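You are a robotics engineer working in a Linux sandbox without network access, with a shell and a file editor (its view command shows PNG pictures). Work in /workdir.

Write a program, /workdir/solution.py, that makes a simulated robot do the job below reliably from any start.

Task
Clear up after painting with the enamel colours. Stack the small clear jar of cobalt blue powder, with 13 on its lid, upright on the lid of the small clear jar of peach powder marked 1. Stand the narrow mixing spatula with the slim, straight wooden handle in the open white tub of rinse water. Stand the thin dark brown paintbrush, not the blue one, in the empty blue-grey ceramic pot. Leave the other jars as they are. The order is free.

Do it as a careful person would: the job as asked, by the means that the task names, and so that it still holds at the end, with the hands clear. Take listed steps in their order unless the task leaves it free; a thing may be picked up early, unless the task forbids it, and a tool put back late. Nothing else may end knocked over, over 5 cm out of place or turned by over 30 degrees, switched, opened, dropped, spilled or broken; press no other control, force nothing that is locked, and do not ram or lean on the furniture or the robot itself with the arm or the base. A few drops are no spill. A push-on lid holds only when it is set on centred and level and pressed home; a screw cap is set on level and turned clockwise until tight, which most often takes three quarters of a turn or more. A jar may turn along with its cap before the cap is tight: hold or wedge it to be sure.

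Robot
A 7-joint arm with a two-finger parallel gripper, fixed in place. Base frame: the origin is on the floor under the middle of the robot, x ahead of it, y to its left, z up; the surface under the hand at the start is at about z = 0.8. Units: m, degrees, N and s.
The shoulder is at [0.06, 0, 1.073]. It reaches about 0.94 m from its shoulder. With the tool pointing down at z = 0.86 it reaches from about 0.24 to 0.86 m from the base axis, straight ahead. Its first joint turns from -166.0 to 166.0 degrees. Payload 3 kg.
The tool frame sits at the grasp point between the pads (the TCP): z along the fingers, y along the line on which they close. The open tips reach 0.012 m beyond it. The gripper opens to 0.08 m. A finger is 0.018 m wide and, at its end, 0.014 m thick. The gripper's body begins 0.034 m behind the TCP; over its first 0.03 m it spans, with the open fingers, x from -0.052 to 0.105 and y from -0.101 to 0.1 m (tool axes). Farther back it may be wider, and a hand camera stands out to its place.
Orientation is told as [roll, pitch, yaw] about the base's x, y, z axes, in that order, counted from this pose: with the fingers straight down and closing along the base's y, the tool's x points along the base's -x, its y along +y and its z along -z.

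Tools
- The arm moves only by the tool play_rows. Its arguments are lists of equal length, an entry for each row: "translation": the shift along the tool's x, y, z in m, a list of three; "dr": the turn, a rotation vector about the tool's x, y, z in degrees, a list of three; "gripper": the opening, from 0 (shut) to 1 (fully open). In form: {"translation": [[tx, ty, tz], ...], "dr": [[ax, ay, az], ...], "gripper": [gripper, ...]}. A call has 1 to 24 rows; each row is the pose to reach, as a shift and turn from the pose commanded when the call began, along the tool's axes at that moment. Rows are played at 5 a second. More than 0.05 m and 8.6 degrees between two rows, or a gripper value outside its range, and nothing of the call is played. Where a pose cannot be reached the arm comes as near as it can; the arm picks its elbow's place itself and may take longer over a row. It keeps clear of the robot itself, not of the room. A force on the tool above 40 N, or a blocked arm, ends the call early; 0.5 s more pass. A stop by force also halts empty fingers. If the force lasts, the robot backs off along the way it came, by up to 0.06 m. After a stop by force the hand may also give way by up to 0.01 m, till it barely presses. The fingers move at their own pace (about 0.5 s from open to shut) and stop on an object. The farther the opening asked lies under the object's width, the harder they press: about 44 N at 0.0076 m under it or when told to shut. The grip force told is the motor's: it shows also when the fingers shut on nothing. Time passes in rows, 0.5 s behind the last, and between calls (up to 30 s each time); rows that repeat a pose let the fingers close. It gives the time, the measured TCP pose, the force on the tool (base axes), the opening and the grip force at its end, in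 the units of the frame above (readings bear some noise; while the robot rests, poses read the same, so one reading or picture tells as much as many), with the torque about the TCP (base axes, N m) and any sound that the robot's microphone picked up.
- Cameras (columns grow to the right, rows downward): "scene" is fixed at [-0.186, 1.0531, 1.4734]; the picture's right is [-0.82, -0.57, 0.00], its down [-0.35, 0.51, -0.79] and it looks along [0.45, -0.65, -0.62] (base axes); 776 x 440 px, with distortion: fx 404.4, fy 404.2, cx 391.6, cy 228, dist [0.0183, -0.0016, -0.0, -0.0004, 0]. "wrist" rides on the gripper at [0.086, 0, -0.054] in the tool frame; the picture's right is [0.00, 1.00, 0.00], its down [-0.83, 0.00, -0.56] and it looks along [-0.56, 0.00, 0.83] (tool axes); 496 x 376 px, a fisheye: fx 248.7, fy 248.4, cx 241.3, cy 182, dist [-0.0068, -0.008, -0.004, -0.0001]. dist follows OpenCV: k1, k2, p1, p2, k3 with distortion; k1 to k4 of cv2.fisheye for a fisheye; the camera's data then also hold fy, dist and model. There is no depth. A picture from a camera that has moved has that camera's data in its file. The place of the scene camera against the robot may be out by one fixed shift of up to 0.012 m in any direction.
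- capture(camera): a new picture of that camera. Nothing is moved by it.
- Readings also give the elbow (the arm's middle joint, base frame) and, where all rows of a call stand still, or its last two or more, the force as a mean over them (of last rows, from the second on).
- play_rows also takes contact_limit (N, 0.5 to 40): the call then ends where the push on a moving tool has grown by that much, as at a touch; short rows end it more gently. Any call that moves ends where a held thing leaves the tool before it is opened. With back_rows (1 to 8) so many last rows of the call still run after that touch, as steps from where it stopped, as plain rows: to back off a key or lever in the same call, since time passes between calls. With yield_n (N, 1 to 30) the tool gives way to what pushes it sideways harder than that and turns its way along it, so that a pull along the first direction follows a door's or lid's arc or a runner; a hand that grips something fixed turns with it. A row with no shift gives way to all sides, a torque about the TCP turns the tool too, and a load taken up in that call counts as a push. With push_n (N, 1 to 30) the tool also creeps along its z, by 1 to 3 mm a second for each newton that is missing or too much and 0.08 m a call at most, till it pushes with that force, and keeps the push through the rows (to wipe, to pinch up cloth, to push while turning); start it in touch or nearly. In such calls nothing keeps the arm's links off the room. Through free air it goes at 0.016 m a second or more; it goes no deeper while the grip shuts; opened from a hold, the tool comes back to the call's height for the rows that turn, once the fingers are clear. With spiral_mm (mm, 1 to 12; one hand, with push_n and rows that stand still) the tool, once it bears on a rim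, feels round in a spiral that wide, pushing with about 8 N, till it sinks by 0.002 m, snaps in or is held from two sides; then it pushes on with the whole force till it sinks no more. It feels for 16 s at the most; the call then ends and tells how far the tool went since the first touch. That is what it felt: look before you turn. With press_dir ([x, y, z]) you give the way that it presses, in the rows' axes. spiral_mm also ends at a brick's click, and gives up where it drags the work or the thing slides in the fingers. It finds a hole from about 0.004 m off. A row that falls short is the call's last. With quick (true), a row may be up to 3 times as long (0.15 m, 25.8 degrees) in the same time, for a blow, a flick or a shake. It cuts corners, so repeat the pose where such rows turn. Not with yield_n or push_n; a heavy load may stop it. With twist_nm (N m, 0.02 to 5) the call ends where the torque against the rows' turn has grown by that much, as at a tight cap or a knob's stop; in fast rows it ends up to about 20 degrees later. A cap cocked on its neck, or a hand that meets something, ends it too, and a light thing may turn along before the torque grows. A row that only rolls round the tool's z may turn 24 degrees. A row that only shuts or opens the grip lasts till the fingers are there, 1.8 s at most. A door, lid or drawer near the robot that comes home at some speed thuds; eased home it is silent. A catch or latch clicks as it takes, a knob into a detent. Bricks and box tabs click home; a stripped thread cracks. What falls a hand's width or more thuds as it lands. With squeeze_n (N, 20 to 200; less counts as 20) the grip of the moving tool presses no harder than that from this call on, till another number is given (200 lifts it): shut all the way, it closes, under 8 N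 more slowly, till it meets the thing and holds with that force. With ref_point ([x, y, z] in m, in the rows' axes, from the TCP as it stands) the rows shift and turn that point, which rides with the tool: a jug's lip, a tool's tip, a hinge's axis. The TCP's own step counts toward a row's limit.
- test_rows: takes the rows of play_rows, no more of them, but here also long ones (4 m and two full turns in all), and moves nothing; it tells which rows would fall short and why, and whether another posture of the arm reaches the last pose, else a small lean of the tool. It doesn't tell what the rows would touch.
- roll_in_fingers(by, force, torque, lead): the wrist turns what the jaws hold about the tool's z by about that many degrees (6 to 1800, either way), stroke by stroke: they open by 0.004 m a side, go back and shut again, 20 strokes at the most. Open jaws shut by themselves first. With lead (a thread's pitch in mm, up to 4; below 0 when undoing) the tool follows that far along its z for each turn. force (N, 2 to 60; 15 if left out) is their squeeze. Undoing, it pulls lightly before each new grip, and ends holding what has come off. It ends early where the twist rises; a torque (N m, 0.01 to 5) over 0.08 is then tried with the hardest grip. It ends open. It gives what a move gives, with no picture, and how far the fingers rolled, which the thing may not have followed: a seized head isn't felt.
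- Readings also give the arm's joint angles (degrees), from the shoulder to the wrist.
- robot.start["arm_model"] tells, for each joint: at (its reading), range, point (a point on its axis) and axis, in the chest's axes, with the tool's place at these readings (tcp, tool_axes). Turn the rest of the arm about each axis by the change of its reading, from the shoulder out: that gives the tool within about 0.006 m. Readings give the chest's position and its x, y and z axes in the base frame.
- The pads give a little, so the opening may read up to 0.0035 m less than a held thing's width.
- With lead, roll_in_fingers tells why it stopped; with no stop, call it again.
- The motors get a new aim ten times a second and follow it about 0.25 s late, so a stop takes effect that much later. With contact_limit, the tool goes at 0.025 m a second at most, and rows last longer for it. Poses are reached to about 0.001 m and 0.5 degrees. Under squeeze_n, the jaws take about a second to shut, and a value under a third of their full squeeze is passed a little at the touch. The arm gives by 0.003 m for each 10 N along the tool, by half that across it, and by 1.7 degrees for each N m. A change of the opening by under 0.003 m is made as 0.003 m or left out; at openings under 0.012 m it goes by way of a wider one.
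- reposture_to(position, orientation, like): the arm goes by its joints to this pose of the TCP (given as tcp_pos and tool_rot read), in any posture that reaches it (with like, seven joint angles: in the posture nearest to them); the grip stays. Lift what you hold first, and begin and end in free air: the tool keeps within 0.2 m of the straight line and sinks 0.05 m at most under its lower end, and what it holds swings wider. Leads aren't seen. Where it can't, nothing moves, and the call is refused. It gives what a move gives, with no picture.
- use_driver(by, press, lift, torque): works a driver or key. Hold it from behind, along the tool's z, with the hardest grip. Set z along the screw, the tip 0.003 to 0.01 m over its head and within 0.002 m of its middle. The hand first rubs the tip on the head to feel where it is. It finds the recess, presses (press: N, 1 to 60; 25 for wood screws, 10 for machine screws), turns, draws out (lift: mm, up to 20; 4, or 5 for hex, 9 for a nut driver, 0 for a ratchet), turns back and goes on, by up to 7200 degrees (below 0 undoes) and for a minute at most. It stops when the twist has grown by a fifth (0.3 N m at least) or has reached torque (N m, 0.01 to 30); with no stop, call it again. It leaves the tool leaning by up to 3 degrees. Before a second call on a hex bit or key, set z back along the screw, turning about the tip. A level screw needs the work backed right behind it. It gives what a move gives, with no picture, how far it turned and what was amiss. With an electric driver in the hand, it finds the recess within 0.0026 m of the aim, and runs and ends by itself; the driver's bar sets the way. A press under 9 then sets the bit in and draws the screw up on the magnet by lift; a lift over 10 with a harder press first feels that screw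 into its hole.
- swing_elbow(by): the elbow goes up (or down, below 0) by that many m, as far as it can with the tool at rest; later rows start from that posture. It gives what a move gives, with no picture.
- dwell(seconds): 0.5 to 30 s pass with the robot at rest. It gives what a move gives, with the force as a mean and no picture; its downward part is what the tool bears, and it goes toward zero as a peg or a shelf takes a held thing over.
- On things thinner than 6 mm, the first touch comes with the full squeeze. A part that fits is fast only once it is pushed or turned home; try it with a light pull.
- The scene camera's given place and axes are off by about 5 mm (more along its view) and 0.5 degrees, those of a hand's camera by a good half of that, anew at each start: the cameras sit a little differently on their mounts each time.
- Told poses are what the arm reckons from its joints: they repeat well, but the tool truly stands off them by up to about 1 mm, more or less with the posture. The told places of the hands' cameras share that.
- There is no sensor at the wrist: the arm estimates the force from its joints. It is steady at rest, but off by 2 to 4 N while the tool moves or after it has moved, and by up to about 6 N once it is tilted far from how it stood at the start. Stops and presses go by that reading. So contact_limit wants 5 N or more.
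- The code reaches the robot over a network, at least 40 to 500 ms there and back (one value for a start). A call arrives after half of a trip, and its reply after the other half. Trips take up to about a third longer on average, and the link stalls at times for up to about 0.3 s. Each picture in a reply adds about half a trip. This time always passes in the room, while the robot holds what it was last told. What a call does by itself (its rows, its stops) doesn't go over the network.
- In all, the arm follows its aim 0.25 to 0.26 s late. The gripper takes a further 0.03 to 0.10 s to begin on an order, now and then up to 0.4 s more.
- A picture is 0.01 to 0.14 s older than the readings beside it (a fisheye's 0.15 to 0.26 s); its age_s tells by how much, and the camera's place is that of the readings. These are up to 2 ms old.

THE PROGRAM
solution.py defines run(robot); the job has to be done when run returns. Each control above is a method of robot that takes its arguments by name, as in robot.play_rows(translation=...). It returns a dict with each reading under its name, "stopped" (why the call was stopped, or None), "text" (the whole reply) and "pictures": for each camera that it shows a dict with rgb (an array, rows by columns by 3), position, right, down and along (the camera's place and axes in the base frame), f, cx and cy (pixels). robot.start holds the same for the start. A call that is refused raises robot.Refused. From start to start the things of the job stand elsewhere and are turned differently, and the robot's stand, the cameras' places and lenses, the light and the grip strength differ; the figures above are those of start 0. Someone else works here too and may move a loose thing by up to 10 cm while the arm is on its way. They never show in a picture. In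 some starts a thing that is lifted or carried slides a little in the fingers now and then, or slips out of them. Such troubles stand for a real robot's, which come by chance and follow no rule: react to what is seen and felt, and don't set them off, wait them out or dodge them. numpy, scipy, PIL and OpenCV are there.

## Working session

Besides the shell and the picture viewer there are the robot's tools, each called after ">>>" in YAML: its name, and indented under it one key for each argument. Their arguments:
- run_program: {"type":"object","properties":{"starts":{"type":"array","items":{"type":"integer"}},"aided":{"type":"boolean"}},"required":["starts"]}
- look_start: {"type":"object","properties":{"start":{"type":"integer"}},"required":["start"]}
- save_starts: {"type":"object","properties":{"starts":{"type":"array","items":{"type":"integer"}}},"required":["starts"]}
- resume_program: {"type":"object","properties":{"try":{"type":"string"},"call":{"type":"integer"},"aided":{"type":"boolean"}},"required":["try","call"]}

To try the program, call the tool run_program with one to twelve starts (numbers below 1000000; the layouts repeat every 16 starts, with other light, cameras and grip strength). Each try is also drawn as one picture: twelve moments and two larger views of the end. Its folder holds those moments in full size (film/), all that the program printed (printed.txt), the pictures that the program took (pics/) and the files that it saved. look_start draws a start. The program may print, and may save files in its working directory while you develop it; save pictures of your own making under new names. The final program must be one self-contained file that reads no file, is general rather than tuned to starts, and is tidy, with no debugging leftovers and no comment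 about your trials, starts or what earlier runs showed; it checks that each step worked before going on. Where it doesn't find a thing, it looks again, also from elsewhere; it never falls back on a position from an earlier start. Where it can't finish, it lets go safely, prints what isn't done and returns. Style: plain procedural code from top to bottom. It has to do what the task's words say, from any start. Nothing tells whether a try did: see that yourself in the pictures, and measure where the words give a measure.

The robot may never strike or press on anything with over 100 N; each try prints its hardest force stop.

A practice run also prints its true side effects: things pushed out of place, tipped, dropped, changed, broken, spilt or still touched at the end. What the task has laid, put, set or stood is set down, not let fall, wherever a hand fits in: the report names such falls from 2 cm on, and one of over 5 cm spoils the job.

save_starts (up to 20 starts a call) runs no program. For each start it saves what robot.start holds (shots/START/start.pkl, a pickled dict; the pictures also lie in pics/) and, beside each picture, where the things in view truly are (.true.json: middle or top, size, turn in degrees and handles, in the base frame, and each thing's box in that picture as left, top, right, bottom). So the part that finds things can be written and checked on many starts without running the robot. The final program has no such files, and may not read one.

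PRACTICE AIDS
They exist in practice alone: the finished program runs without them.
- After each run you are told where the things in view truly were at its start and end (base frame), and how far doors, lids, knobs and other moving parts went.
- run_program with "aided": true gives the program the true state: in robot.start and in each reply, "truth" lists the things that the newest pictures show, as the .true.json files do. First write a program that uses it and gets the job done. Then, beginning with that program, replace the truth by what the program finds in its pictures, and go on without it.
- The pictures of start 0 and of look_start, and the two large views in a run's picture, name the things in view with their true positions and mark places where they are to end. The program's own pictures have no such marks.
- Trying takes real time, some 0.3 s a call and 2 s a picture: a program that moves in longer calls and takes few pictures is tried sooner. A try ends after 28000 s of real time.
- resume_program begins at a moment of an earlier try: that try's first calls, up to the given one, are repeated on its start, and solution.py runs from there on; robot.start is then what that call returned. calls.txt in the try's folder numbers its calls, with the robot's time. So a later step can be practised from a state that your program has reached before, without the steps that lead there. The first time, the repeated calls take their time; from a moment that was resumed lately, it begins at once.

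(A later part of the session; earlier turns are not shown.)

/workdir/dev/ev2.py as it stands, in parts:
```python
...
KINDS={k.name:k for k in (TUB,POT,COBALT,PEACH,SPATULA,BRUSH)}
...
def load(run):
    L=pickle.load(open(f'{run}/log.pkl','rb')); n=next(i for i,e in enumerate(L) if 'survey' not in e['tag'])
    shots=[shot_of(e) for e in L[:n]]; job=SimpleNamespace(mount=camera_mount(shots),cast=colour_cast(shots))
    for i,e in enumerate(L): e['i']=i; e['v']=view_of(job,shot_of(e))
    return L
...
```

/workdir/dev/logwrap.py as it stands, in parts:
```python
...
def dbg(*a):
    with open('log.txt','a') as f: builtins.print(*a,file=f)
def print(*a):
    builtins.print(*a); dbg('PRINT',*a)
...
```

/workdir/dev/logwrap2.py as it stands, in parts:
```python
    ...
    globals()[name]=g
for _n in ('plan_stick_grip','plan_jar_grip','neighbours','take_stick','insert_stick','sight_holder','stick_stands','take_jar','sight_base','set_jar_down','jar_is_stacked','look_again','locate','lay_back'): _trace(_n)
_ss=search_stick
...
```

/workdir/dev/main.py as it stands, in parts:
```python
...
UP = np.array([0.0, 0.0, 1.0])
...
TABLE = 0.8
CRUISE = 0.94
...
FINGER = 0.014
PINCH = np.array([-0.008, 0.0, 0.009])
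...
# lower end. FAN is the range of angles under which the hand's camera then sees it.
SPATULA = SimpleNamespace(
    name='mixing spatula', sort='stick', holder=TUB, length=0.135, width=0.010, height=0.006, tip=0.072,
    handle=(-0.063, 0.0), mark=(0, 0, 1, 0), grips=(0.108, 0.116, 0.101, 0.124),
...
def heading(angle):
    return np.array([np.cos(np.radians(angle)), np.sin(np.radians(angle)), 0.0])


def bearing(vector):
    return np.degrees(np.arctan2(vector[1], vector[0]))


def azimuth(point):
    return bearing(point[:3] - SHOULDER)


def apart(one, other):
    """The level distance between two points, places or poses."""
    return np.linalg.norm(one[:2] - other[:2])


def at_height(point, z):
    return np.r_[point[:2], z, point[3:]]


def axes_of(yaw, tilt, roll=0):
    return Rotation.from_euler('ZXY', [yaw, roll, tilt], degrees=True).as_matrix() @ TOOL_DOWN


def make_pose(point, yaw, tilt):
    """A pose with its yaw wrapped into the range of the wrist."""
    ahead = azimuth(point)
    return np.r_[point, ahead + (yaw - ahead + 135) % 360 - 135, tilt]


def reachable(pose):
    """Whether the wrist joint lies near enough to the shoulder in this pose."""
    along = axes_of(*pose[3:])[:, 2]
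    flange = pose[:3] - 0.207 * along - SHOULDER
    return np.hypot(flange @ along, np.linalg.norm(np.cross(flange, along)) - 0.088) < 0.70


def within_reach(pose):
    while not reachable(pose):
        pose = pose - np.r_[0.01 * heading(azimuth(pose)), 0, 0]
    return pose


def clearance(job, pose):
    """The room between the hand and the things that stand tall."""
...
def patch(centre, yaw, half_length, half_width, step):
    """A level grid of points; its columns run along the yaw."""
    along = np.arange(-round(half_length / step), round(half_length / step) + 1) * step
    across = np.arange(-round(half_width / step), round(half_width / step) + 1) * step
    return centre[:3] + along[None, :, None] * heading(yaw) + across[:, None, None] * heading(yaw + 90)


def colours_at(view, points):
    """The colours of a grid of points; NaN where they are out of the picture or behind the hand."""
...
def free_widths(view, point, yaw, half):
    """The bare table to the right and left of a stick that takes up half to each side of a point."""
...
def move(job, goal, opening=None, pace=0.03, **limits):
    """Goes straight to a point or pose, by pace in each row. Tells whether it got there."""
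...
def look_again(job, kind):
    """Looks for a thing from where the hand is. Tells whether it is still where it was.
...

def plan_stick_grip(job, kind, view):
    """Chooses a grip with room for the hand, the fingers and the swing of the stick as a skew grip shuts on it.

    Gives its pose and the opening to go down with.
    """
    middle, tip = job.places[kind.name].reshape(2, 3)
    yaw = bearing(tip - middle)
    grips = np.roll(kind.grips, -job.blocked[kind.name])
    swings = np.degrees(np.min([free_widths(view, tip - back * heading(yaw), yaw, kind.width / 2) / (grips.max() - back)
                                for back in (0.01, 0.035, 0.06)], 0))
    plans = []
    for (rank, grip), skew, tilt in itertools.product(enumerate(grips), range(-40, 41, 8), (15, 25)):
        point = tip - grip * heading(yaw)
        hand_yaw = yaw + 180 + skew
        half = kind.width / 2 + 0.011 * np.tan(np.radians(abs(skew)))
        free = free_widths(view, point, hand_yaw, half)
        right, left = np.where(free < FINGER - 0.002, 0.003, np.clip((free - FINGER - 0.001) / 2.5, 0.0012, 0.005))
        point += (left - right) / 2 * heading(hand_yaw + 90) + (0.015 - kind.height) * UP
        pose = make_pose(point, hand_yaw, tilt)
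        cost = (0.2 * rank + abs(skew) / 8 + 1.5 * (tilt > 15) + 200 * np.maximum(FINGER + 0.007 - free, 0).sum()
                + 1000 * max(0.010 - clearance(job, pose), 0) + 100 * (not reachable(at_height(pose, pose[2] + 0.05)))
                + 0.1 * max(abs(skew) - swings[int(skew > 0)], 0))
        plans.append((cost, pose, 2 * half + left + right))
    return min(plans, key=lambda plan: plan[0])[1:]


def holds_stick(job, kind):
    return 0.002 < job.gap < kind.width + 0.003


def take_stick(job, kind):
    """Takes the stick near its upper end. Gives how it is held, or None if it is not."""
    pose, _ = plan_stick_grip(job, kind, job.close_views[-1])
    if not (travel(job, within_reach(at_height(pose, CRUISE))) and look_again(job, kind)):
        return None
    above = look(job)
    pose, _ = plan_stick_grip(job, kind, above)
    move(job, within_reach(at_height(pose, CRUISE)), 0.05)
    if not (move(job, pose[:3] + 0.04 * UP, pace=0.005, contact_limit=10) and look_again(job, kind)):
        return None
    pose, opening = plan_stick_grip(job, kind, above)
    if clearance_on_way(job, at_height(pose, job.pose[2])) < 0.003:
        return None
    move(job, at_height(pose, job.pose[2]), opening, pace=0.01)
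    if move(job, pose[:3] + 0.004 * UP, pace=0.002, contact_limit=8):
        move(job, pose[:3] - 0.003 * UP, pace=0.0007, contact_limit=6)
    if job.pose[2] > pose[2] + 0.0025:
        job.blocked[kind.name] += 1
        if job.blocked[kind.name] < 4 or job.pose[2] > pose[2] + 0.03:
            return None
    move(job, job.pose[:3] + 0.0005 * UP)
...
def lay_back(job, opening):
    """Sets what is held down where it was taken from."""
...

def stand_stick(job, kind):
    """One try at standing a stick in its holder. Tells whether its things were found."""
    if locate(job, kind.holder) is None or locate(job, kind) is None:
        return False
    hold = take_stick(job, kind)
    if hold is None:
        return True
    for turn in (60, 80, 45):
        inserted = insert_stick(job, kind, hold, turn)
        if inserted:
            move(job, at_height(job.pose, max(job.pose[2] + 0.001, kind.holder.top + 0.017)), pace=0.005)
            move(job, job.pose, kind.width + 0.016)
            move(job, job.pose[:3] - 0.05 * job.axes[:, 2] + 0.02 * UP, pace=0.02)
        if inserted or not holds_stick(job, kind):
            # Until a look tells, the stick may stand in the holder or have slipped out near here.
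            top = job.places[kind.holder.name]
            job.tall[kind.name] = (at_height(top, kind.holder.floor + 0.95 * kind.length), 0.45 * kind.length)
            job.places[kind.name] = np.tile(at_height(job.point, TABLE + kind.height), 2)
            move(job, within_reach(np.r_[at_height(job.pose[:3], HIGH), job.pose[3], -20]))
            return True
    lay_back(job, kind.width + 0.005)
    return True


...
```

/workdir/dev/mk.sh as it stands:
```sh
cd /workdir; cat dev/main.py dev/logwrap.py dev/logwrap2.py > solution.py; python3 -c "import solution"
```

```bash
cd /workdir; for s in 134 96 101; do echo "== $s"; grep -n "fault drop\|END\|plan_stick_grip" runs/026_start$s/log.txt | cut -c1-260 | awk 'NR<16 || /END/'; done; cat dev/ev2.py
```

```text
== 134
86:    >> plan_stick_grip ['mixing spatula'] (array([ 0.45186393,  0.37598893,  0.815     , 77.1105958 , 15.        ]), np.float64(0.026308398486693776))
93:    >> plan_stick_grip ['mixing spatula'] (array([ 0.45220878,  0.37591249,  0.815     , 77.10961195, 15.        ]), np.float64(0.026308398486693776))
100:    >> plan_stick_grip ['mixing spatula'] (array([ 0.4524732 ,  0.37547112,  0.815     , 77.10255015, 15.        ]), np.float64(0.026308398486693776))
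125:PRINT fault drop mixing spatula [ 0.537  0.096  0.995 64.22   4.079]
159:    >> plan_stick_grip ['mixing spatula'] (array([6.43530080e-01, 4.46142268e-02, 8.15000000e-01, 5.20859862e+01,
167:    >> plan_stick_grip ['mixing spatula'] (array([6.43579249e-01, 4.42086153e-02, 8.15000000e-01, 5.18753763e+01,
194:    >> plan_stick_grip ['mixing spatula'] (array([6.43226272e-01, 4.45914374e-02, 8.15000000e-01, 5.21289854e+01,
202:    >> plan_stick_grip ['mixing spatula'] (array([6.43853478e-01, 4.40429355e-02, 8.15000000e-01, 5.19944229e+01,
229:    >> plan_stick_grip ['mixing spatula'] (array([6.43518179e-01, 4.43752275e-02, 8.15000000e-01, 5.20722027e+01,
237:    >> plan_stick_grip ['mixing spatula'] (array([6.43481123e-01, 4.36935685e-02, 8.15000000e-01, 5.17944575e+01,
264:    >> plan_stick_grip ['mixing spatula'] (array([6.43667372e-01, 4.44190011e-02, 8.15000000e-01, 5.20451618e+01,
272:    >> plan_stick_grip ['mixing spatula'] (array([6.43846862e-01, 4.41463931e-02, 8.15000000e-01, 5.20040104e+01,
299:    >> plan_stick_grip ['mixing spatula'] (array([6.43264143e-01, 4.45737826e-02, 8.15000000e-01, 5.20540139e+01,
307:    >> plan_stick_grip ['mixing spatula'] (array([6.44004542e-01, 4.39878322e-02, 8.15000000e-01, 5.20785781e+01,
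334:    >> plan_stick_grip ['mixing spatula'] (array([6.43588258e-01, 4.44827589e-02, 8.15000000e-01, 5.19880790e+01,
1675:END {'name': 'cobalt blue powder jar', 'centre': [0.533, 0.307, 0.829], 'size': [0.037, 0.037, 0.018], 'yaw': -90.0, 'tilt': 0, 'foot_top_z': [0.82, 0.837]}
1676:END {'name': 'peach powder jar', 'centre': [0.533, 0.307, 0.809], 'size': [0.037, 0.037, 0.018], 'yaw': -90.0, 'tilt': 0, 'foot_top_z': [0.8, 0.818]}
1677:END {'name': 'mixing spatula', 'centre': [0.59, 0.033, 0.804], 'size': [0.135, 0.01, 0.008], 'yaw': -168.0, 'tilt': 180, 'foot_top_z': [0.8, 0.808]}
1678:END {'name': 'rinse water tub', 'centre': [0.65, -0.003, 0.844], 'size': [0.068, 0.068, 0.088], 'yaw': -10.0, 'tilt': 0, 'foot_top_z': [0.8, 0.888]}
1679:END {'name': 'fine brush', 'centre': [0.38, 0.409, 0.803], 'size': [0.182, 0.006, 0.006], 'yaw': 107.0, 'tilt': 99, 'foot_top_z': [0.798, 0.807]}
1680:END {'name': 'brush pot', 'centre': [0.408, 0.484, 0.842], 'size': [0.06, 0.06, 0.085], 'yaw': -6.0, 'tilt': 0, 'foot_top_z': [0.8, 0.885]}
== 96
86:    >> plan_stick_grip ['mixing spatula'] (array([  0.16415531,   0.42778795,   0.815     , 132.80555254,
94:    >> plan_stick_grip ['mixing spatula'] (array([  0.165495  ,   0.42828112,   0.815     , 132.93132567,
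129:    >> plan_stick_grip ['mixing spatula'] (array([  0.18425367,   0.40409511,   0.815     , 132.80209055,
137:    >> plan_stick_grip ['mixing spatula'] (array([  0.1790753 ,   0.41025333,   0.815     , 132.7413739 ,
145:    >> plan_stick_grip ['mixing spatula'] (array([  0.18455866,   0.40422846,   0.815     , 132.85203961,
171:PRINT fault drop mixing spatula [  0.388   0.411   0.994 113.589   4.82 ]
203:    >> plan_stick_grip ['mixing spatula'] (array([  0.389922  ,   0.40634857,   0.815     , 116.60007136,
211:    >> plan_stick_grip ['mixing spatula'] (array([  0.39097296,   0.40581803,   0.815     , 116.66657996,
219:    >> plan_stick_grip ['mixing spatula'] (array([  0.39091148,   0.40550801,   0.815     , 116.50620644,
388:    >> plan_stick_grip ['fine brush'] (array([  0.17443412,   0.74674854,   0.815     , -17.98267882,
398:    >> plan_stick_grip ['fine brush'] (array([  0.17501008,   0.74765123,   0.815     , -18.14940239,
406:    >> plan_stick_grip ['fine brush'] (array([  0.17650345,   0.74678546,   0.815     , -18.14255094,
432:PRINT fault drop fine brush [  0.143   0.531   0.998 123.713   1.648]
460:    >> plan_stick_grip ['fine brush'] (array([  0.15581336,   0.52163565,   0.815     , 132.61179868,
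468:    >> plan_stick_grip ['fine brush'] (array([  0.15577046,   0.52236055,   0.815     , 132.7678811 ,
1211:END {'name': 'cobalt blue powder jar', 'centre': [0.23, 0.595, 0.829], 'size': [0.037, 0.037, 0.018], 'yaw': -85.0, 'tilt': 0, 'foot_top_z': [0.82, 0.837]}
1212:END {'name': 'peach powder jar', 'centre': [0.23, 0.594, 0.809], 'size': [0.037, 0.037, 0.018], 'yaw': -45.0, 'tilt': 0, 'foot_top_z': [0.8, 0.818]}
1213:END {'name': 'mixing spatula', 'centre': [0.532, 0.475, 0.858], 'size': [0.135, 0.01, 0.008], 'yaw': -73.0, 'tilt': 55, 'foot_top_z': [0.8, 0.916]}
1214:END {'name': 'rinse water tub', 'centre': [0.535, 0.469, 0.844], 'size': [0.068, 0.068, 0.088], 'yaw': -35.0, 'tilt': 0, 'foot_top_z': [0.8, 0.888]}
1215:END {'name': 'fine brush', 'centre': [0.165, 0.511, 0.803], 'size': [0.182, 0.006, 0.006], 'yaw': 133.0, 'tilt': 9, 'foot_top_z': [0.798, 0.807]}
1216:END {'name': 'brush pot', 'centre': [0.146, 0.582, 0.842], 'size': [0.06, 0.06, 0.085], 'yaw': -42.0, 'tilt': 0, 'foot_top_z': [0.8, 0.885]}
== 101
86:    >> plan_stick_grip ['mixing spatula'] (array([  0.41412284,   0.16997944,   0.815     , -89.28759771,
96:    >> plan_stick_grip ['mixing spatula'] (array([  0.41727786,   0.15743112,   0.815     , -81.34193556,
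104:    >> plan_stick_grip ['mixing spatula'] (array([  0.41744186,   0.15734955,   0.815     , -81.48308861,
130:PRINT fault drop mixing spatula [  0.508   0.06    0.988 -28.518   8.979]
162:    >> plan_stick_grip ['mixing spatula'] (array([ 0.51540705,  0.11986591,  0.815     , 21.87241835, 15.        ]), np.float64(0.02))
169:    >> plan_stick_grip ['mixing spatula'] (array([ 0.51521213,  0.11963233,  0.815     , 22.01293772, 15.        ]), np.float64(0.02))
176:    >> plan_stick_grip ['mixing spatula'] (array([ 0.51575246,  0.12037624,  0.815     , 21.98279346, 15.        ]), np.float64(0.02))
345:    >> plan_stick_grip ['fine brush'] (array([  0.65068685,   0.40418272,   0.815     , -62.85889849,
355:    >> plan_stick_grip ['fine brush'] (array([  0.65056819,   0.40479711,   0.815     , -62.8858667 ,
363:    >> plan_stick_grip ['fine brush'] (array([  0.65166344,   0.40357825,   0.815     , -62.87855028,
389:PRINT fault drop fine brush [ 0.454  0.445  0.997 81.86   2.599]
416:    >> plan_stick_grip ['fine brush'] (array([ 0.47886007,  0.44319276,  0.815     , 74.38922851, 15.        ]), np.float64(0.019091898363452615))
423:    >> plan_stick_grip ['fine brush'] (array([ 0.47913266,  0.44293343,  0.815     , 74.42092785, 15.        ]), np.float64(0.019091898363452615))
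430:    >> plan_stick_grip ['fine brush'] (array([ 0.4801375 ,  0.44621629,  0.815     , 74.5105962 , 15.        ]), np.float64(0.019091898363452615))
453:    >> plan_stick_grip ['fine brush'] (array([ 0.47889604,  0.44346502,  0.815     , 74.48197364, 15.        ]), np.float64(0.019091898363452615))
1128:END {'name': 'cobalt blue powder jar', 'centre': [0.583, 0.257, 0.829], 'size': [0.037, 0.037, 0.018], 'yaw': -90.0, 'tilt': 0, 'foot_top_z': [0.82, 0.837]}
1129:END {'name': 'peach powder jar', 'centre': [0.583, 0.257, 0.809], 'size': [0.037, 0.037, 0.018], 'yaw': -90.0, 'tilt': 0, 'foot_top_z': [0.8, 0.818]}
1130:END {'name': 'mixing spatula', 'centre': [0.725, -0.09, 0.858], 'size': [0.135, 0.01, 0.008], 'yaw': -129.0, 'tilt': 124, 'foot_top_z': [0.8, 0.916]}
1131:END {'name': 'rinse water tub', 'centre': [0.72, -0.095, 0.844], 'size': [0.068, 0.068, 0.088], 'yaw': -90.0, 'tilt': 0, 'foot_top_z': [0.8, 0.888]}
1132:END {'name': 'fine brush', 'centre': [0.473, 0.43, 0.803], 'size': [0.182, 0.006, 0.006], 'yaw': 67.0, 'tilt': 63, 'foot_top_z': [0.798, 0.808]}
1133:END {'name': 'brush pot', 'centre': [0.458, 0.516, 0.842], 'size': [0.06, 0.06, 0.085], 'yaw': 179.0, 'tilt': 0, 'foot_top_z': [0.8, 0.885]}
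import sys; sys.path.insert(0,'dev')
import pickle, glob, time, numpy as np
from PIL import Image, ImageDraw
import main
from main import *
KINDS={k.name:k for k in (TUB,POT,COBALT,PEACH,SPATULA,BRUSH)}
def shot_of(e):
    s=e['state']; return dict(e['pic'],tool_at=np.array(s['tcp_pos']),tool_axes=Rotation.from_euler('xyz',s['tool_rot'],degrees=True).as_matrix()@TOOL_DOWN,gap=s['finger_gap'])
def load(run):
    L=pickle.load(open(f'{run}/log.pkl','rb')); n=next(i for i,e in enumerate(L) if 'survey' not in e['tag'])
    shots=[shot_of(e) for e in L[:n]]; job=SimpleNamespace(mount=camera_mount(shots),cast=colour_cast(shots))
    for i,e in enumerate(L): e['i']=i; e['v']=view_of(job,shot_of(e))
    return L
def truth(e,kind):
    t=e['known'].get(kind.name)
    if t is None: return None
    c=np.array(t['centre'])
    if kind.sort=='stick':
        y=t.get('yaw',0)+(180 if kind is BRUSH else 0); return np.r_[c,c+heading(y)*kind.length/2]
    return at_height(c,t['foot_top_z'][1]+(0.002 if kind.sort=='jar' else 0))
def sheet(ims,cols,out='view/a.png',labels=None):
    ims=[Image.fromarray(np.clip(np.nan_to_num(i),0,255).astype(np.uint8)) for i in ims]
    w=max(i.width for i in ims); h=max(i.height for i in ims); M=Image.new('RGB',(w*cols,h*((len(ims)+cols-1)//cols)))
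    for k,i in enumerate(ims):
        if labels: ImageDraw.Draw(i).text((2,2),labels[k],fill=(255,255,0))
        M.paste(i,((k%cols)*w,(k//cols)*h))
    M.save(out)
```

```bash
cd /workdir; python3 - <<'EOF'
s=open('dev/main.py').read()
old=s[s.index("def plan_stick_grip(job, kind, view):"):s.index("def holds_stick(job, kind):")]
new='''def plan_stick_grip(job, kind, view):
    """Chooses a grip with room for the hand, the fingers and the swing of the stick as a skew grip shuts on it.

    Gives its pose and the opening to go down with. Where the upper end is hemmed in, the grip is a makeshift one.
    """
    middle, tip = job.places[kind.name].reshape(2, 3)
    yaw = bearing(tip - middle)
    grips = np.r_[np.roll(kind.grips, -job.blocked[kind.name]), np.linspace(SHORTEST_HOLD - 0.01, 0.035, 5)]
    swings = np.degrees(np.min([free_widths(view, tip - back * heading(yaw), yaw, kind.width / 2) / (grips.max() - back)
                                for back in (0.01, 0.035, 0.06)], 0))
    plans = []
    for (rank, grip), skew, tilt in itertools.product(enumerate(grips), range(-40, 41, 8), (15, 25)):
        point = tip - grip * heading(yaw)
        hand_yaw = yaw + 180 + skew
        half = kind.width / 2 + 0.011 * np.tan(np.radians(abs(skew)))
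        free = free_widths(view, point, hand_yaw, half)
        right, left = np.where(free < FINGER - 0.002, 0.003, np.clip((free - FINGER - 0.001) / 2.5, 0.0012, 0.005))
        point += (left - right) / 2 * heading(hand_yaw + 90) + (0.015 - kind.height) * UP
        pose = make_pose(point, hand_yaw, tilt)
        room = clearance(job, pose)
        cost = (0.2 * rank + 12 * (grip < SHORTEST_HOLD) + abs(skew) / 8 + 1.5 * (tilt > 15)
                + 200 * np.maximum(FINGER + 0.007 - free, 0).sum() + 0.1 * max(abs(skew) - swings[int(skew > 0)], 0)
                + 1000 * max(0.010 - room, 0) + 100 * (room < 0.004 or not reachable(at_height(pose, pose[2] + 0.05))))
        plans.append((cost, pose, 2 * half + left + right))
    return min(plans, key=lambda plan: plan[0])[1:]


'''
s=s.replace(old,new)
s=s.replace('''    move(job, within_reach(at_height(pose, CRUISE)), 0.05)
    if not (move(job, pose[:3] + 0.04 * UP, pace=0.005, contact_limit=10) and look_again(job, kind)):
        return None
''','''    move(job, within_reach(at_height(pose, CRUISE)), 0.05)
    if clearance(job, pose) < 0.003 or not move(job, pose[:3] + 0.04 * UP, pace=0.005, contact_limit=10):
        return None
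    if apart(pose, job.places[kind.name][3:]) > SHORTEST_HOLD and not look_again(job, kind):
        return None
''')
s=s.replace('''def stand_stick(job, kind):
''','''def roomy_pose(job, kind, reach):
    """A pose near by in which to lay the held stick on bare table, with room to take it by its upper end."""
    view = job.close_views[-1]
    table = np.nanmedian(colours_at(view, patch(at_height(job.origin, TABLE), 0, 0.12, 0.12, 0.004)), (0, 1))
    plans = []
    for x, y, turn in itertools.product(*[np.linspace(-0.14, 0.14, 15)] * 2, range(-90, 91, 30)):
        pose = make_pose(at_height(job.origin[:3] + [x, y, 0], TABLE + 0.0145), job.origin[3] + turn, job.origin[4])
        back = heading(pose[3])
        regrip = np.r_[pose[:3] + (kind.grips[0] - reach) * back, pose[3], 15]
        middle = at_height(pose[:3] + (kind.length / 2 - reach) * back, TABLE)
        ground = colours_at(view, patch(middle, pose[3], kind.length / 2 + 0.015, 0.03, 0.003))
        litter = np.fmin(np.abs(ground - table).max(-1), 0.3).mean()
        cost = (100 * litter + 10 * np.hypot(x, y) + 1000 * (0.02 - min(clearance(job, pose), clearance(job, regrip), 0.02))
                + 100 * (not (reachable(at_height(pose, CRUISE)) and reachable(at_height(regrip, CRUISE)))))
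        plans.append((cost, pose))
    return min(plans, key=lambda plan: plan[0])[1]


def stand_stick(job, kind):
''')
s=s.replace('''    if hold is None:
        return True
    for turn in (60, 80, 45):
''','''    if hold is None:
        return True
    if hold[1] < SHORTEST_HOLD - 0.008:
        job.origin = roomy_pose(job, kind, hold[1])
        job.places[kind.name] = np.tile(at_height(job.origin[:3], TABLE + kind.height), 2)
        lay_back(job, kind.width + 0.012)
        return True
    for turn in (60, 80, 45):
''')
s=s.replace("SPATULA = SimpleNamespace(\n","SHORTEST_HOLD = 0.095\nSPATULA = SimpleNamespace(\n")
open('dev/main.py','w').write(s)
EOF
cat > dev/t20.py <<'EOF'
import sys; sys.path.insert(0,'dev')
from ev2 import *
import main_v4
D=pickle.load(open('dev/grips.pkl','rb')); n=0; reach=[]
for d in D:
    kind=KINDS[d['kind']]; v=dict(d['view'],log=(np.log(d['view']['rgb']+8.0)-d['cast']).astype(np.float32))
    job=SimpleNamespace(places={kind.name:d['place']},tall=d['tall'],blocked=Counter()); yaw=bearing(d['place'][3:]-d['place'][:3])
    res=[m.plan_stick_grip(job,kind,v) for m in (main_v4,main)]
    p=res[1][0]; reach.append((round(apart(p,d['place'][3:]),4), round(apart(d['place'][3:],p[:3]+axes_of(*p[3:])@PINCH),4),round(clearance(job,p),3)))
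    if np.abs(res[0][0]-res[1][0]).max()>1e-6: print(d['run'],kind.name,res)
print(len(D),np.min(reach,0))
EOF
python3 dev/t20.py
```

```text
108 [0.101 0.106 0.009]
```

```bash
cd /workdir; sed -i 's/if hold\[1\] < SHORTEST_HOLD - 0.008:/if hold[1] < SHORTEST_HOLD:/' dev/main.py
cat > dev/faults5.py <<'EOF'

_F=Counter(); _rng=np.random.default_rng()
def _drop(job,what):
    dbg('PRINT fault drop',what,job.pose.round(3))
    move(job,job.pose,job.gap+0.008); move(job,job.pose[:3]+0.06*UP); move(job,job.pose,0); move(job,job.pose)
_ts=take_stick
def take_stick(job,kind):
    h=_ts(job,kind)
    if h is not None and not _F[kind.name]:
        _F[kind.name]=1
        top=job.places[kind.holder.name]; yaw=azimuth(top)+_rng.uniform(30,90)
        side=_rng.choice([1,1,-1])
        goal=within_reach(make_pose(at_height(top+_rng.uniform(-0.03,0.02)*heading(yaw)+side*_rng.uniform(0.05,0.085)*heading(yaw+90),1.0),yaw,job.pose[4]))
        move(job,goal); goal=goal.copy()
        while clearance(job,goal)>0.012 and goal[2]>0.85: goal[2]-=0.003
        move(job,goal,pace=0.01,contact_limit=10); _drop(job,kind.name)
        job.places[kind.name]=np.tile(at_height(job.point,TABLE+kind.height),2); return None
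    return h
EOF
sed -i "s/'locate','lay_back')/'locate','lay_back','roomy_pose')/" dev/logwrap2.py
cat dev/main.py dev/faults5.py dev/logwrap.py dev/logwrap2.py > solution.py; python3 -c "import solution"
```

```text
(no output)
```

>>> run_program:
  starts: [134,96,101,131,92,147]
  aided: true

```text
start 134: the program ran to its end; ended at 812 s after 500 calls; force stops 0; side effects: none; picture: runs/027_start134/film.png
truly, at the start (base frame, m): jar lid middle [0.533, 0.307, 0.815], turned -90.0 degrees; mixing spatula middle [0.437, 0.349, 0.804], turned -119.0 degrees; rinse water tub middle [0.646, -0.007, 0.844], turned -6.0 degrees; fine brush middle [0.585, 0.486, 0.803], turned -63.0 degrees; brush pot middle [0.408, 0.483, 0.842], turned -4.0 degrees; sky blue paint pot lid middle [0.415, -0.072, 0.827], turned -90.0 degrees; leaf green paint pot lid middle [0.415, -0.016, 0.827], turned -90.0 degrees; scale tare key middle [0.501, -0.198, 0.815], slid to -0.0 (shut 0.0, open 0.002); sky blue paint pot middle [0.415, -0.072, 0.815], turned -90.0 degrees; blue mixing dish middle [0.525, -0.075, 0.81], turned -90.0 degrees; leaf green paint pot middle [0.415, -0.016, 0.815], turned -90.0 degrees; pocket scale middle [0.455, -0.23, 0.809], turned -90.0 degrees; red paint pot lid middle [0.415, 0.04, 0.827], turned -90.0 degrees; white mixing dish middle [0.55, -0.01, 0.81], turned -90.0 degrees; scale power key middle [0.501, -0.262, 0.815], slid to -0.0 (shut 0.0, open 0.002); red paint pot middle [0.415, 0.04, 0.815], turned -90.0 degrees
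truly, at the end (base frame, m): cobalt blue powder jar middle [0.533, 0.307, 0.829], turned -90.0 degrees; jar lid middle [0.533, 0.307, 0.815], turned -90.0 degrees; mixing spatula middle [0.665, -0.071, 0.804], turned -132.0 degrees; rinse water tub middle [0.644, -0.005, 0.844], turned -7.0 degrees; fine brush middle [0.401, 0.504, 0.883], turned 112.0 degrees; brush pot middle [0.408, 0.483, 0.842], turned -4.0 degrees; clear flux jar lid middle [0.54, 0.615, 0.839], turned -90.0 degrees; jar lid middle [0.533, 0.307, 0.834], turned -90.0 degrees; clear flux jar middle [0.54, 0.615, 0.821], turned -90.0 degrees; peach powder jar middle [0.533, 0.307, 0.809], turned -90.0 degrees; eraser middle [0.615, 0.562, 0.805], turned -28.0 degrees; jar lid middle [0.571, 0.306, 0.815], turned -90.0 degrees; jar lid middle [0.531, 0.267, 0.815], turned -90.0 degrees; steel burnisher middle [0.432, 0.699, 0.808], turned -80.0 degrees; yellow powder jar middle [0.531, 0.267, 0.809], turned -90.0 degrees; powder spoon middle [0.4, 0.201, 0.803], turned -86.0 degrees
truly, parts that move: scale tare key slides from 0 (shut) to 2 (open) mm: -0 at the start, -0 to -0 on the way, -0 at the end; scale power key slides from 0 (shut) to 2 (open) mm: -0 at the start, -0 to -0 on the way, -0 at the end
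Not done: stand the spatula in the tub of rinse water.

start 96: the program ran to its end; ended at 1979 s after 1063 calls; force stops 0; side effects: none; picture: runs/027_start96/film.png
truly, at the start (base frame, m): cobalt blue powder jar middle [0.282, 0.653, 0.809], turned -45.0 degrees; jar lid middle [0.23, 0.594, 0.815], turned -45.0 degrees; mixing spatula middle [0.191, 0.4, 0.804], turned -47.0 degrees; rinse water tub middle [0.535, 0.469, 0.844], turned -35.0 degrees; fine brush middle [0.14, 0.757, 0.803], turned -18.0 degrees; brush pot middle [0.147, 0.58, 0.842], turned -42.0 degrees; red paint pot lid middle [0.336, 0.322, 0.827], turned -45.0 degrees; powder spoon middle [0.211, 0.425, 0.803], turned -41.0 degrees; red paint pot middle [0.336, 0.322, 0.815], turned -45.0 degrees; leaf green paint pot lid middle [0.375, 0.282, 0.827], turned -45.0 degrees; jar lid middle [0.361, 0.456, 0.815], turned -45.0 degrees; jar lid middle [0.312, 0.51, 0.815], turned -45.0 degrees; leaf green paint pot middle [0.375, 0.282, 0.815], turned -45.0 degrees; jar lid middle [0.345, 0.491, 0.815], turned -45.0 degrees; jar lid middle [0.284, 0.537, 0.815], turned -45.0 degrees; pink powder jar middle [0.361, 0.456, 0.809], turned -45.0 degrees
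truly, at the end (base frame, m): cobalt blue powder jar middle [0.283, 0.654, 0.809], turned -45.0 degrees; jar lid middle [0.198, 0.576, 0.815], turned -34.0 degrees; mixing spatula middle [0.591, 0.432, 0.804], turned -87.0 degrees; rinse water tub middle [0.53, 0.468, 0.844], turned -35.0 degrees; fine brush middle [0.152, 0.66, 0.883], turned 139.0 degrees; brush pot middle [0.169, 0.645, 0.842], turned -41.0 degrees; jar lid middle [0.26, 0.623, 0.815], turned -46.0 degrees; peach powder jar middle [0.198, 0.576, 0.809], turned -34.0 degrees; jar lid middle [0.283, 0.654, 0.815], turned -45.0 degrees; jar lid middle [0.258, 0.565, 0.815], turned -45.0 degrees; olive green powder jar middle [0.26, 0.623, 0.809], turned -46.0 degrees; jar lid middle [0.284, 0.593, 0.815], turned -45.0 degrees; jar lid middle [0.307, 0.625, 0.815], turned -45.0 degrees; yellow powder jar middle [0.258, 0.565, 0.809], turned -45.0 degrees; leaf green powder jar middle [0.284, 0.593, 0.809], turned -45.0 degrees; jar lid middle [0.283, 0.537, 0.815], turned -45.0 degrees
truly, parts that move: timer dial turns from 0 (shut) to 300 (open) degrees: 0 at the start, 0 to 0 on the way, 0 at the end; timer start key slides from 0 (shut) to 2 (open) mm: -0 at the start, -0 to -0 on the way, -0 at the end; scale power key slides from 0 (shut) to 2 (open) mm: -0 at the start, -0 to -0 on the way, -0 at the end; scale tare key slides from 0 (shut) to 2 (open) mm: -0 at the start, -0 to -0 on the way, -0 at the end
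Not done: stand the spatula in the tub of rinse water; stack jar 13 on jar 1.

start 101: the program ran to its end; ended at 587 s after 312 calls; force stops 0; side effects: none; picture: runs/027_start101/film.png
truly, at the start (base frame, m): jar lid middle [0.583, 0.257, 0.815], turned -90.0 degrees; mixing spatula middle [0.41, 0.202, 0.804], turned 99.0 degrees; rinse water tub middle [0.72, -0.095, 0.844], turned -90.0 degrees; fine brush middle [0.635, 0.436, 0.803], turned -63.0 degrees; brush pot middle [0.457, 0.516, 0.842], turned 177.0 degrees; powder spoon middle [0.45, 0.151, 0.803], turned -86.0 degrees; peach powder jar middle [0.583, 0.257, 0.809], turned -90.0 degrees; jar lid middle [0.581, 0.217, 0.815], turned -90.0 degrees; jar lid middle [0.621, 0.257, 0.815], turned -90.0 degrees; yellow powder jar middle [0.581, 0.217, 0.809], turned -90.0 degrees; jar lid middle [0.581, 0.179, 0.815], turned -90.0 degrees; jar lid middle [0.62, 0.218, 0.815], turned -90.0 degrees; clear flux jar lid middle [0.59, 0.565, 0.839], turned -90.0 degrees; orange powder jar middle [0.581, 0.179, 0.809], turned -90.0 degrees; jar lid middle [0.661, 0.262, 0.815], turned -90.0 degrees; jar lid middle [0.581, 0.14, 0.815], turned -90.0 degrees
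truly, at the end (base frame, m): cobalt blue powder jar middle [0.582, 0.257, 0.829], turned -90.0 degrees; jar lid middle [0.583, 0.257, 0.815], turned -90.0 degrees; mixing spatula middle [0.723, -0.089, 0.858], turned -127.0 degrees; rinse water tub middle [0.72, -0.095, 0.844], turned -90.0 degrees; fine brush middle [0.45, 0.537, 0.883], turned 110.0 degrees; brush pot middle [0.457, 0.516, 0.842], turned 177.0 degrees; clear flux jar lid middle [0.59, 0.565, 0.839], turned -90.0 degrees; clear flux jar middle [0.59, 0.565, 0.821], turned -90.0 degrees; steel burnisher middle [0.482, 0.649, 0.808], turned -80.0 degrees; eraser middle [0.665, 0.512, 0.805], turned -28.0 degrees; red enamel sifter middle [0.589, 0.688, 0.815], turned 145.0 degrees; blank white disc middle [0.675, 0.585, 0.801], turned -90.0 degrees; sprayer button middle [0.75, 0.725, 0.966], slid to -0.0 (shut 0.0, open 0.004); jar lid middle [0.582, 0.257, 0.834], turned -90.0 degrees; graphite box lid middle [0.728, 0.435, 0.809], turned -96.0 degrees; leaf disc middle [0.705, 0.622, 0.801], turned -50.0 degrees
truly, parts that move: scale tare key slides from 0 (shut) to 2 (open) mm: -0 at the start, -0 to -0 on the way, -0 at the end; scale power key slides from 0 (shut) to 2 (open) mm: -0 at the start, -0 to -0 on the way, -0 at the end; sprayer button slides from 0 (shut) to 4 (open) mm: -0 at the start, -0 to -0 on the way, -0 at the end
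All three steps are done and checked.

start 131: the program ran to its end; ended at 853 s after 499 calls; force stops 0; side effects: none; picture: runs/027_start131/film.png
truly, at the start (base frame, m): cobalt blue powder jar middle [0.561, 0.262, 0.809], turned -90.0 degrees; jar lid middle [0.483, 0.257, 0.815], turned -90.0 degrees; mixing spatula middle [0.338, 0.337, 0.804], turned 178.0 degrees; rinse water tub middle [0.729, -0.082, 0.844], turned -171.0 degrees; fine brush middle [0.535, 0.436, 0.803], turned -63.0 degrees; brush pot middle [0.356, 0.449, 0.842], turned -56.0 degrees; sky blue paint pot lid middle [0.365, -0.122, 0.827], turned -90.0 degrees; leaf green paint pot lid middle [0.365, -0.066, 0.827], turned -90.0 degrees; blue mixing dish middle [0.475, -0.125, 0.81], turned -90.0 degrees; red paint pot lid middle [0.365, -0.01, 0.827], turned -90.0 degrees; white mixing dish middle [0.5, -0.06, 0.81], turned -90.0 degrees; sky blue paint pot middle [0.365, -0.122, 0.815], turned -90.0 degrees; leaf green paint pot middle [0.365, -0.066, 0.815], turned -90.0 degrees; red paint pot middle [0.365, -0.01, 0.815], turned -90.0 degrees; scale tare key middle [0.451, -0.248, 0.815], slid to -0.0 (shut 0.0, open 0.002); jar lid middle [0.477, 0.067, 0.815], turned -90.0 degrees
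truly, at the end (base frame, m): cobalt blue powder jar middle [0.483, 0.258, 0.829], turned -90.0 degrees; jar lid middle [0.483, 0.257, 0.815], turned -90.0 degrees; mixing spatula middle [0.733, -0.077, 0.858], turned -126.0 degrees; rinse water tub middle [0.729, -0.082, 0.844], turned -171.0 degrees; fine brush middle [0.344, 0.468, 0.883], turned 119.0 degrees; brush pot middle [0.356, 0.449, 0.842], turned -56.0 degrees; clear flux jar lid middle [0.49, 0.565, 0.839], turned -90.0 degrees; clear flux jar middle [0.49, 0.565, 0.821], turned -90.0 degrees; jar lid middle [0.483, 0.258, 0.834], turned -90.0 degrees; eraser middle [0.565, 0.512, 0.805], turned -28.0 degrees; steel burnisher middle [0.382, 0.649, 0.808], turned -80.0 degrees; peach powder jar middle [0.483, 0.257, 0.809], turned -90.0 degrees; jar lid middle [0.521, 0.257, 0.815], turned -90.0 degrees; jar lid middle [0.481, 0.217, 0.815], turned -90.0 degrees; olive green powder jar middle [0.521, 0.257, 0.809], turned -90.0 degrees; yellow powder jar middle [0.481, 0.217, 0.809], turned -90.0 degrees
truly, parts that move: scale tare key slides from 0 (shut) to 2 (open) mm: -0 at the start, -0 to -0 on the way, -0 at the end; timer dial turns from 0 (shut) to 300 (open) degrees: 0 at the start, 0 to 0 on the way, 0 at the end; timer start key slides from 0 (shut) to 2 (open) mm: -0 at the start, -0 to -0 on the way, -0 at the end; scale power key slides from 0 (shut) to 2 (open) mm: -0 at the start, -0 to -0 on the way, -0 at the end; pencil tin lid turns from 0 (shut) to 110 (open) degrees: -0 at the start, -0 to -0 on the way, -0 at the end; sprayer button slides from 0 (shut) to 4 (open) mm: -0 at the start, -0 to -0 on the way, -0 at the end; pipette bulb slides from 0 (shut) to 3 (open) mm: -0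 at the start, -0 to -0 on the way, -0 at the end
All three steps are done and checked.

start 92: the program ran to its end; ended at 698 s after 408 calls; force stops 0; side effects: none; picture: runs/027_start92/film.png
truly, at the start (base frame, m): cobalt blue powder jar middle [0.561, 0.362, 0.809], turned -90.0 degrees; jar lid middle [0.483, 0.357, 0.815], turned -90.0 degrees; mixing spatula middle [0.387, 0.367, 0.804], turned -30.0 degrees; rinse water tub middle [0.597, 0.027, 0.844], turned 44.0 degrees; fine brush middle [0.535, 0.536, 0.803], turned -63.0 degrees; brush pot middle [0.417, 0.541, 0.842], turned -68.0 degrees; powder spoon middle [0.35, 0.251, 0.803], turned -86.0 degrees; jar lid middle [0.481, 0.317, 0.815], turned -90.0 degrees; peach powder jar middle [0.483, 0.357, 0.809], turned -90.0 degrees
truly, at the end (base frame, m): cobalt blue powder jar middle [0.483, 0.357, 0.829], turned -90.0 degrees; jar lid middle [0.483, 0.357, 0.815], turned -90.0 degrees; mixing spatula middle [0.6, 0.033, 0.858], turned -117.0 degrees; rinse water tub middle [0.597, 0.027, 0.844], turned 44.0 degrees; fine brush middle [0.409, 0.561, 0.883], turned 114.0 degrees; brush pot middle [0.417, 0.541, 0.842], turned -68.0 degrees; clear flux jar lid middle [0.49, 0.665, 0.839], turned -90.0 degrees; clear flux jar middle [0.49, 0.665, 0.821], turned -90.0 degrees; jar lid middle [0.483, 0.357, 0.834], turned -90.0 degrees; eraser middle [0.565, 0.612, 0.805], turned -28.0 degrees; jar lid middle [0.521, 0.357, 0.815], turned -90.0 degrees; peach powder jar middle [0.483, 0.357, 0.809], turned -90.0 degrees; graphite box lid middle [0.628, 0.535, 0.809], turned -96.0 degrees; olive green powder jar middle [0.521, 0.357, 0.809], turned -90.0 degrees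; jar lid middle [0.481, 0.317, 0.815], turned -90.0 degrees; blank white disc middle [0.575, 0.685, 0.801], turned -90.0 degrees
truly, parts that move: pencil tin lid turns from 0 (shut) to 110 (open) degrees: -0 at the start, -0 to -0 on the way, -0 at the end; timer dial turns from 0 (shut) to 300 (open) degrees: 0 at the start, 0 to 0 on the way, 0 at the end; scale power key slides from 0 (shut) to 2 (open) mm: -0 at the start, -0 to -0 on the way, -0 at the end; timer start key slides from 0 (shut) to 2 (open) mm: -0 at the start, -0 to -0 on the way, -0 at the end; scale tare key slides from 0 (shut) to 2 (open) mm: -0 at the start, -0 to -0 on the way, -0 at the end; pipette bulb slides from 0 (shut) to 3 (open) mm: -0 at the start, -0 to -0 on the way, -0 at the end
All three steps are done and checked.

start 147: the program ran to its end; ended at 671 s after 381 calls; force stops 0; side effects: none; picture: runs/027_start147/film.png
truly, at the start (base frame, m): cobalt blue powder jar middle [0.561, 0.262, 0.809], turned -90.0 degrees; jar lid middle [0.483, 0.257, 0.815], turned -90.0 degrees; mixing spatula middle [0.338, 0.337, 0.804], turned 178.0 degrees; rinse water tub middle [0.729, -0.082, 0.844], turned -171.0 degrees; fine brush middle [0.535, 0.436, 0.803], turned -63.0 degrees; brush pot middle [0.356, 0.449, 0.842], turned -56.0 degrees; steel burnisher middle [0.382, 0.649, 0.808], turned -80.0 degrees
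truly, at the end (base frame, m): cobalt blue powder jar middle [0.483, 0.257, 0.829], turned -90.0 degrees; jar lid middle [0.483, 0.257, 0.815], turned -90.0 degrees; mixing spatula middle [0.733, -0.076, 0.858], turned -126.0 degrees; rinse water tub middle [0.729, -0.082, 0.844], turned -171.0 degrees; fine brush middle [0.345, 0.468, 0.883], turned 115.0 degrees; brush pot middle [0.356, 0.449, 0.842], turned -56.0 degrees; clear flux jar lid middle [0.49, 0.565, 0.839], turned -90.0 degrees; clear flux jar middle [0.49, 0.565, 0.821], turned -90.0 degrees; jar lid middle [0.483, 0.257, 0.834], turned -90.0 degrees; eraser middle [0.565, 0.512, 0.805], turned -28.0 degrees; steel burnisher middle [0.382, 0.649, 0.808], turned -80.0 degrees; peach powder jar middle [0.483, 0.257, 0.809], turned -90.0 degrees; jar lid middle [0.521, 0.257, 0.815], turned -90.0 degrees; jar lid middle [0.481, 0.217, 0.815], turned -90.0 degrees; olive green powder jar middle [0.521, 0.257, 0.809], turned -90.0 degrees; yellow powder jar middle [0.481, 0.217, 0.809], turned -90.0 degrees
truly, parts that move: scale power key slides from 0 (shut) to 2 (open) mm: -0 at the start, -0 to -0 on the way, -0 at the end; scale tare key slides from 0 (shut) to 2 (open) mm: -0 at the start, -0 to -0 on the way, -0 at the end; timer start key slides from 0 (shut) to 2 (open) mm: -0 at the start, -0 to -0 on the way, -0 at the end; timer dial turns from 0 (shut) to 300 (open) degrees: 0 at the start, 0 to 0 on the way, 0 at the end; pencil tin lid turns from 0 (shut) to 110 (open) degrees: -0 at the start, -0 to -0 on the way, -0 at the end; pipette bulb slides from 0 (shut) to 3 (open) mm: -0 at the start, -0 to -0 on the way, -0 at the end
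All three steps are done and checked.
```

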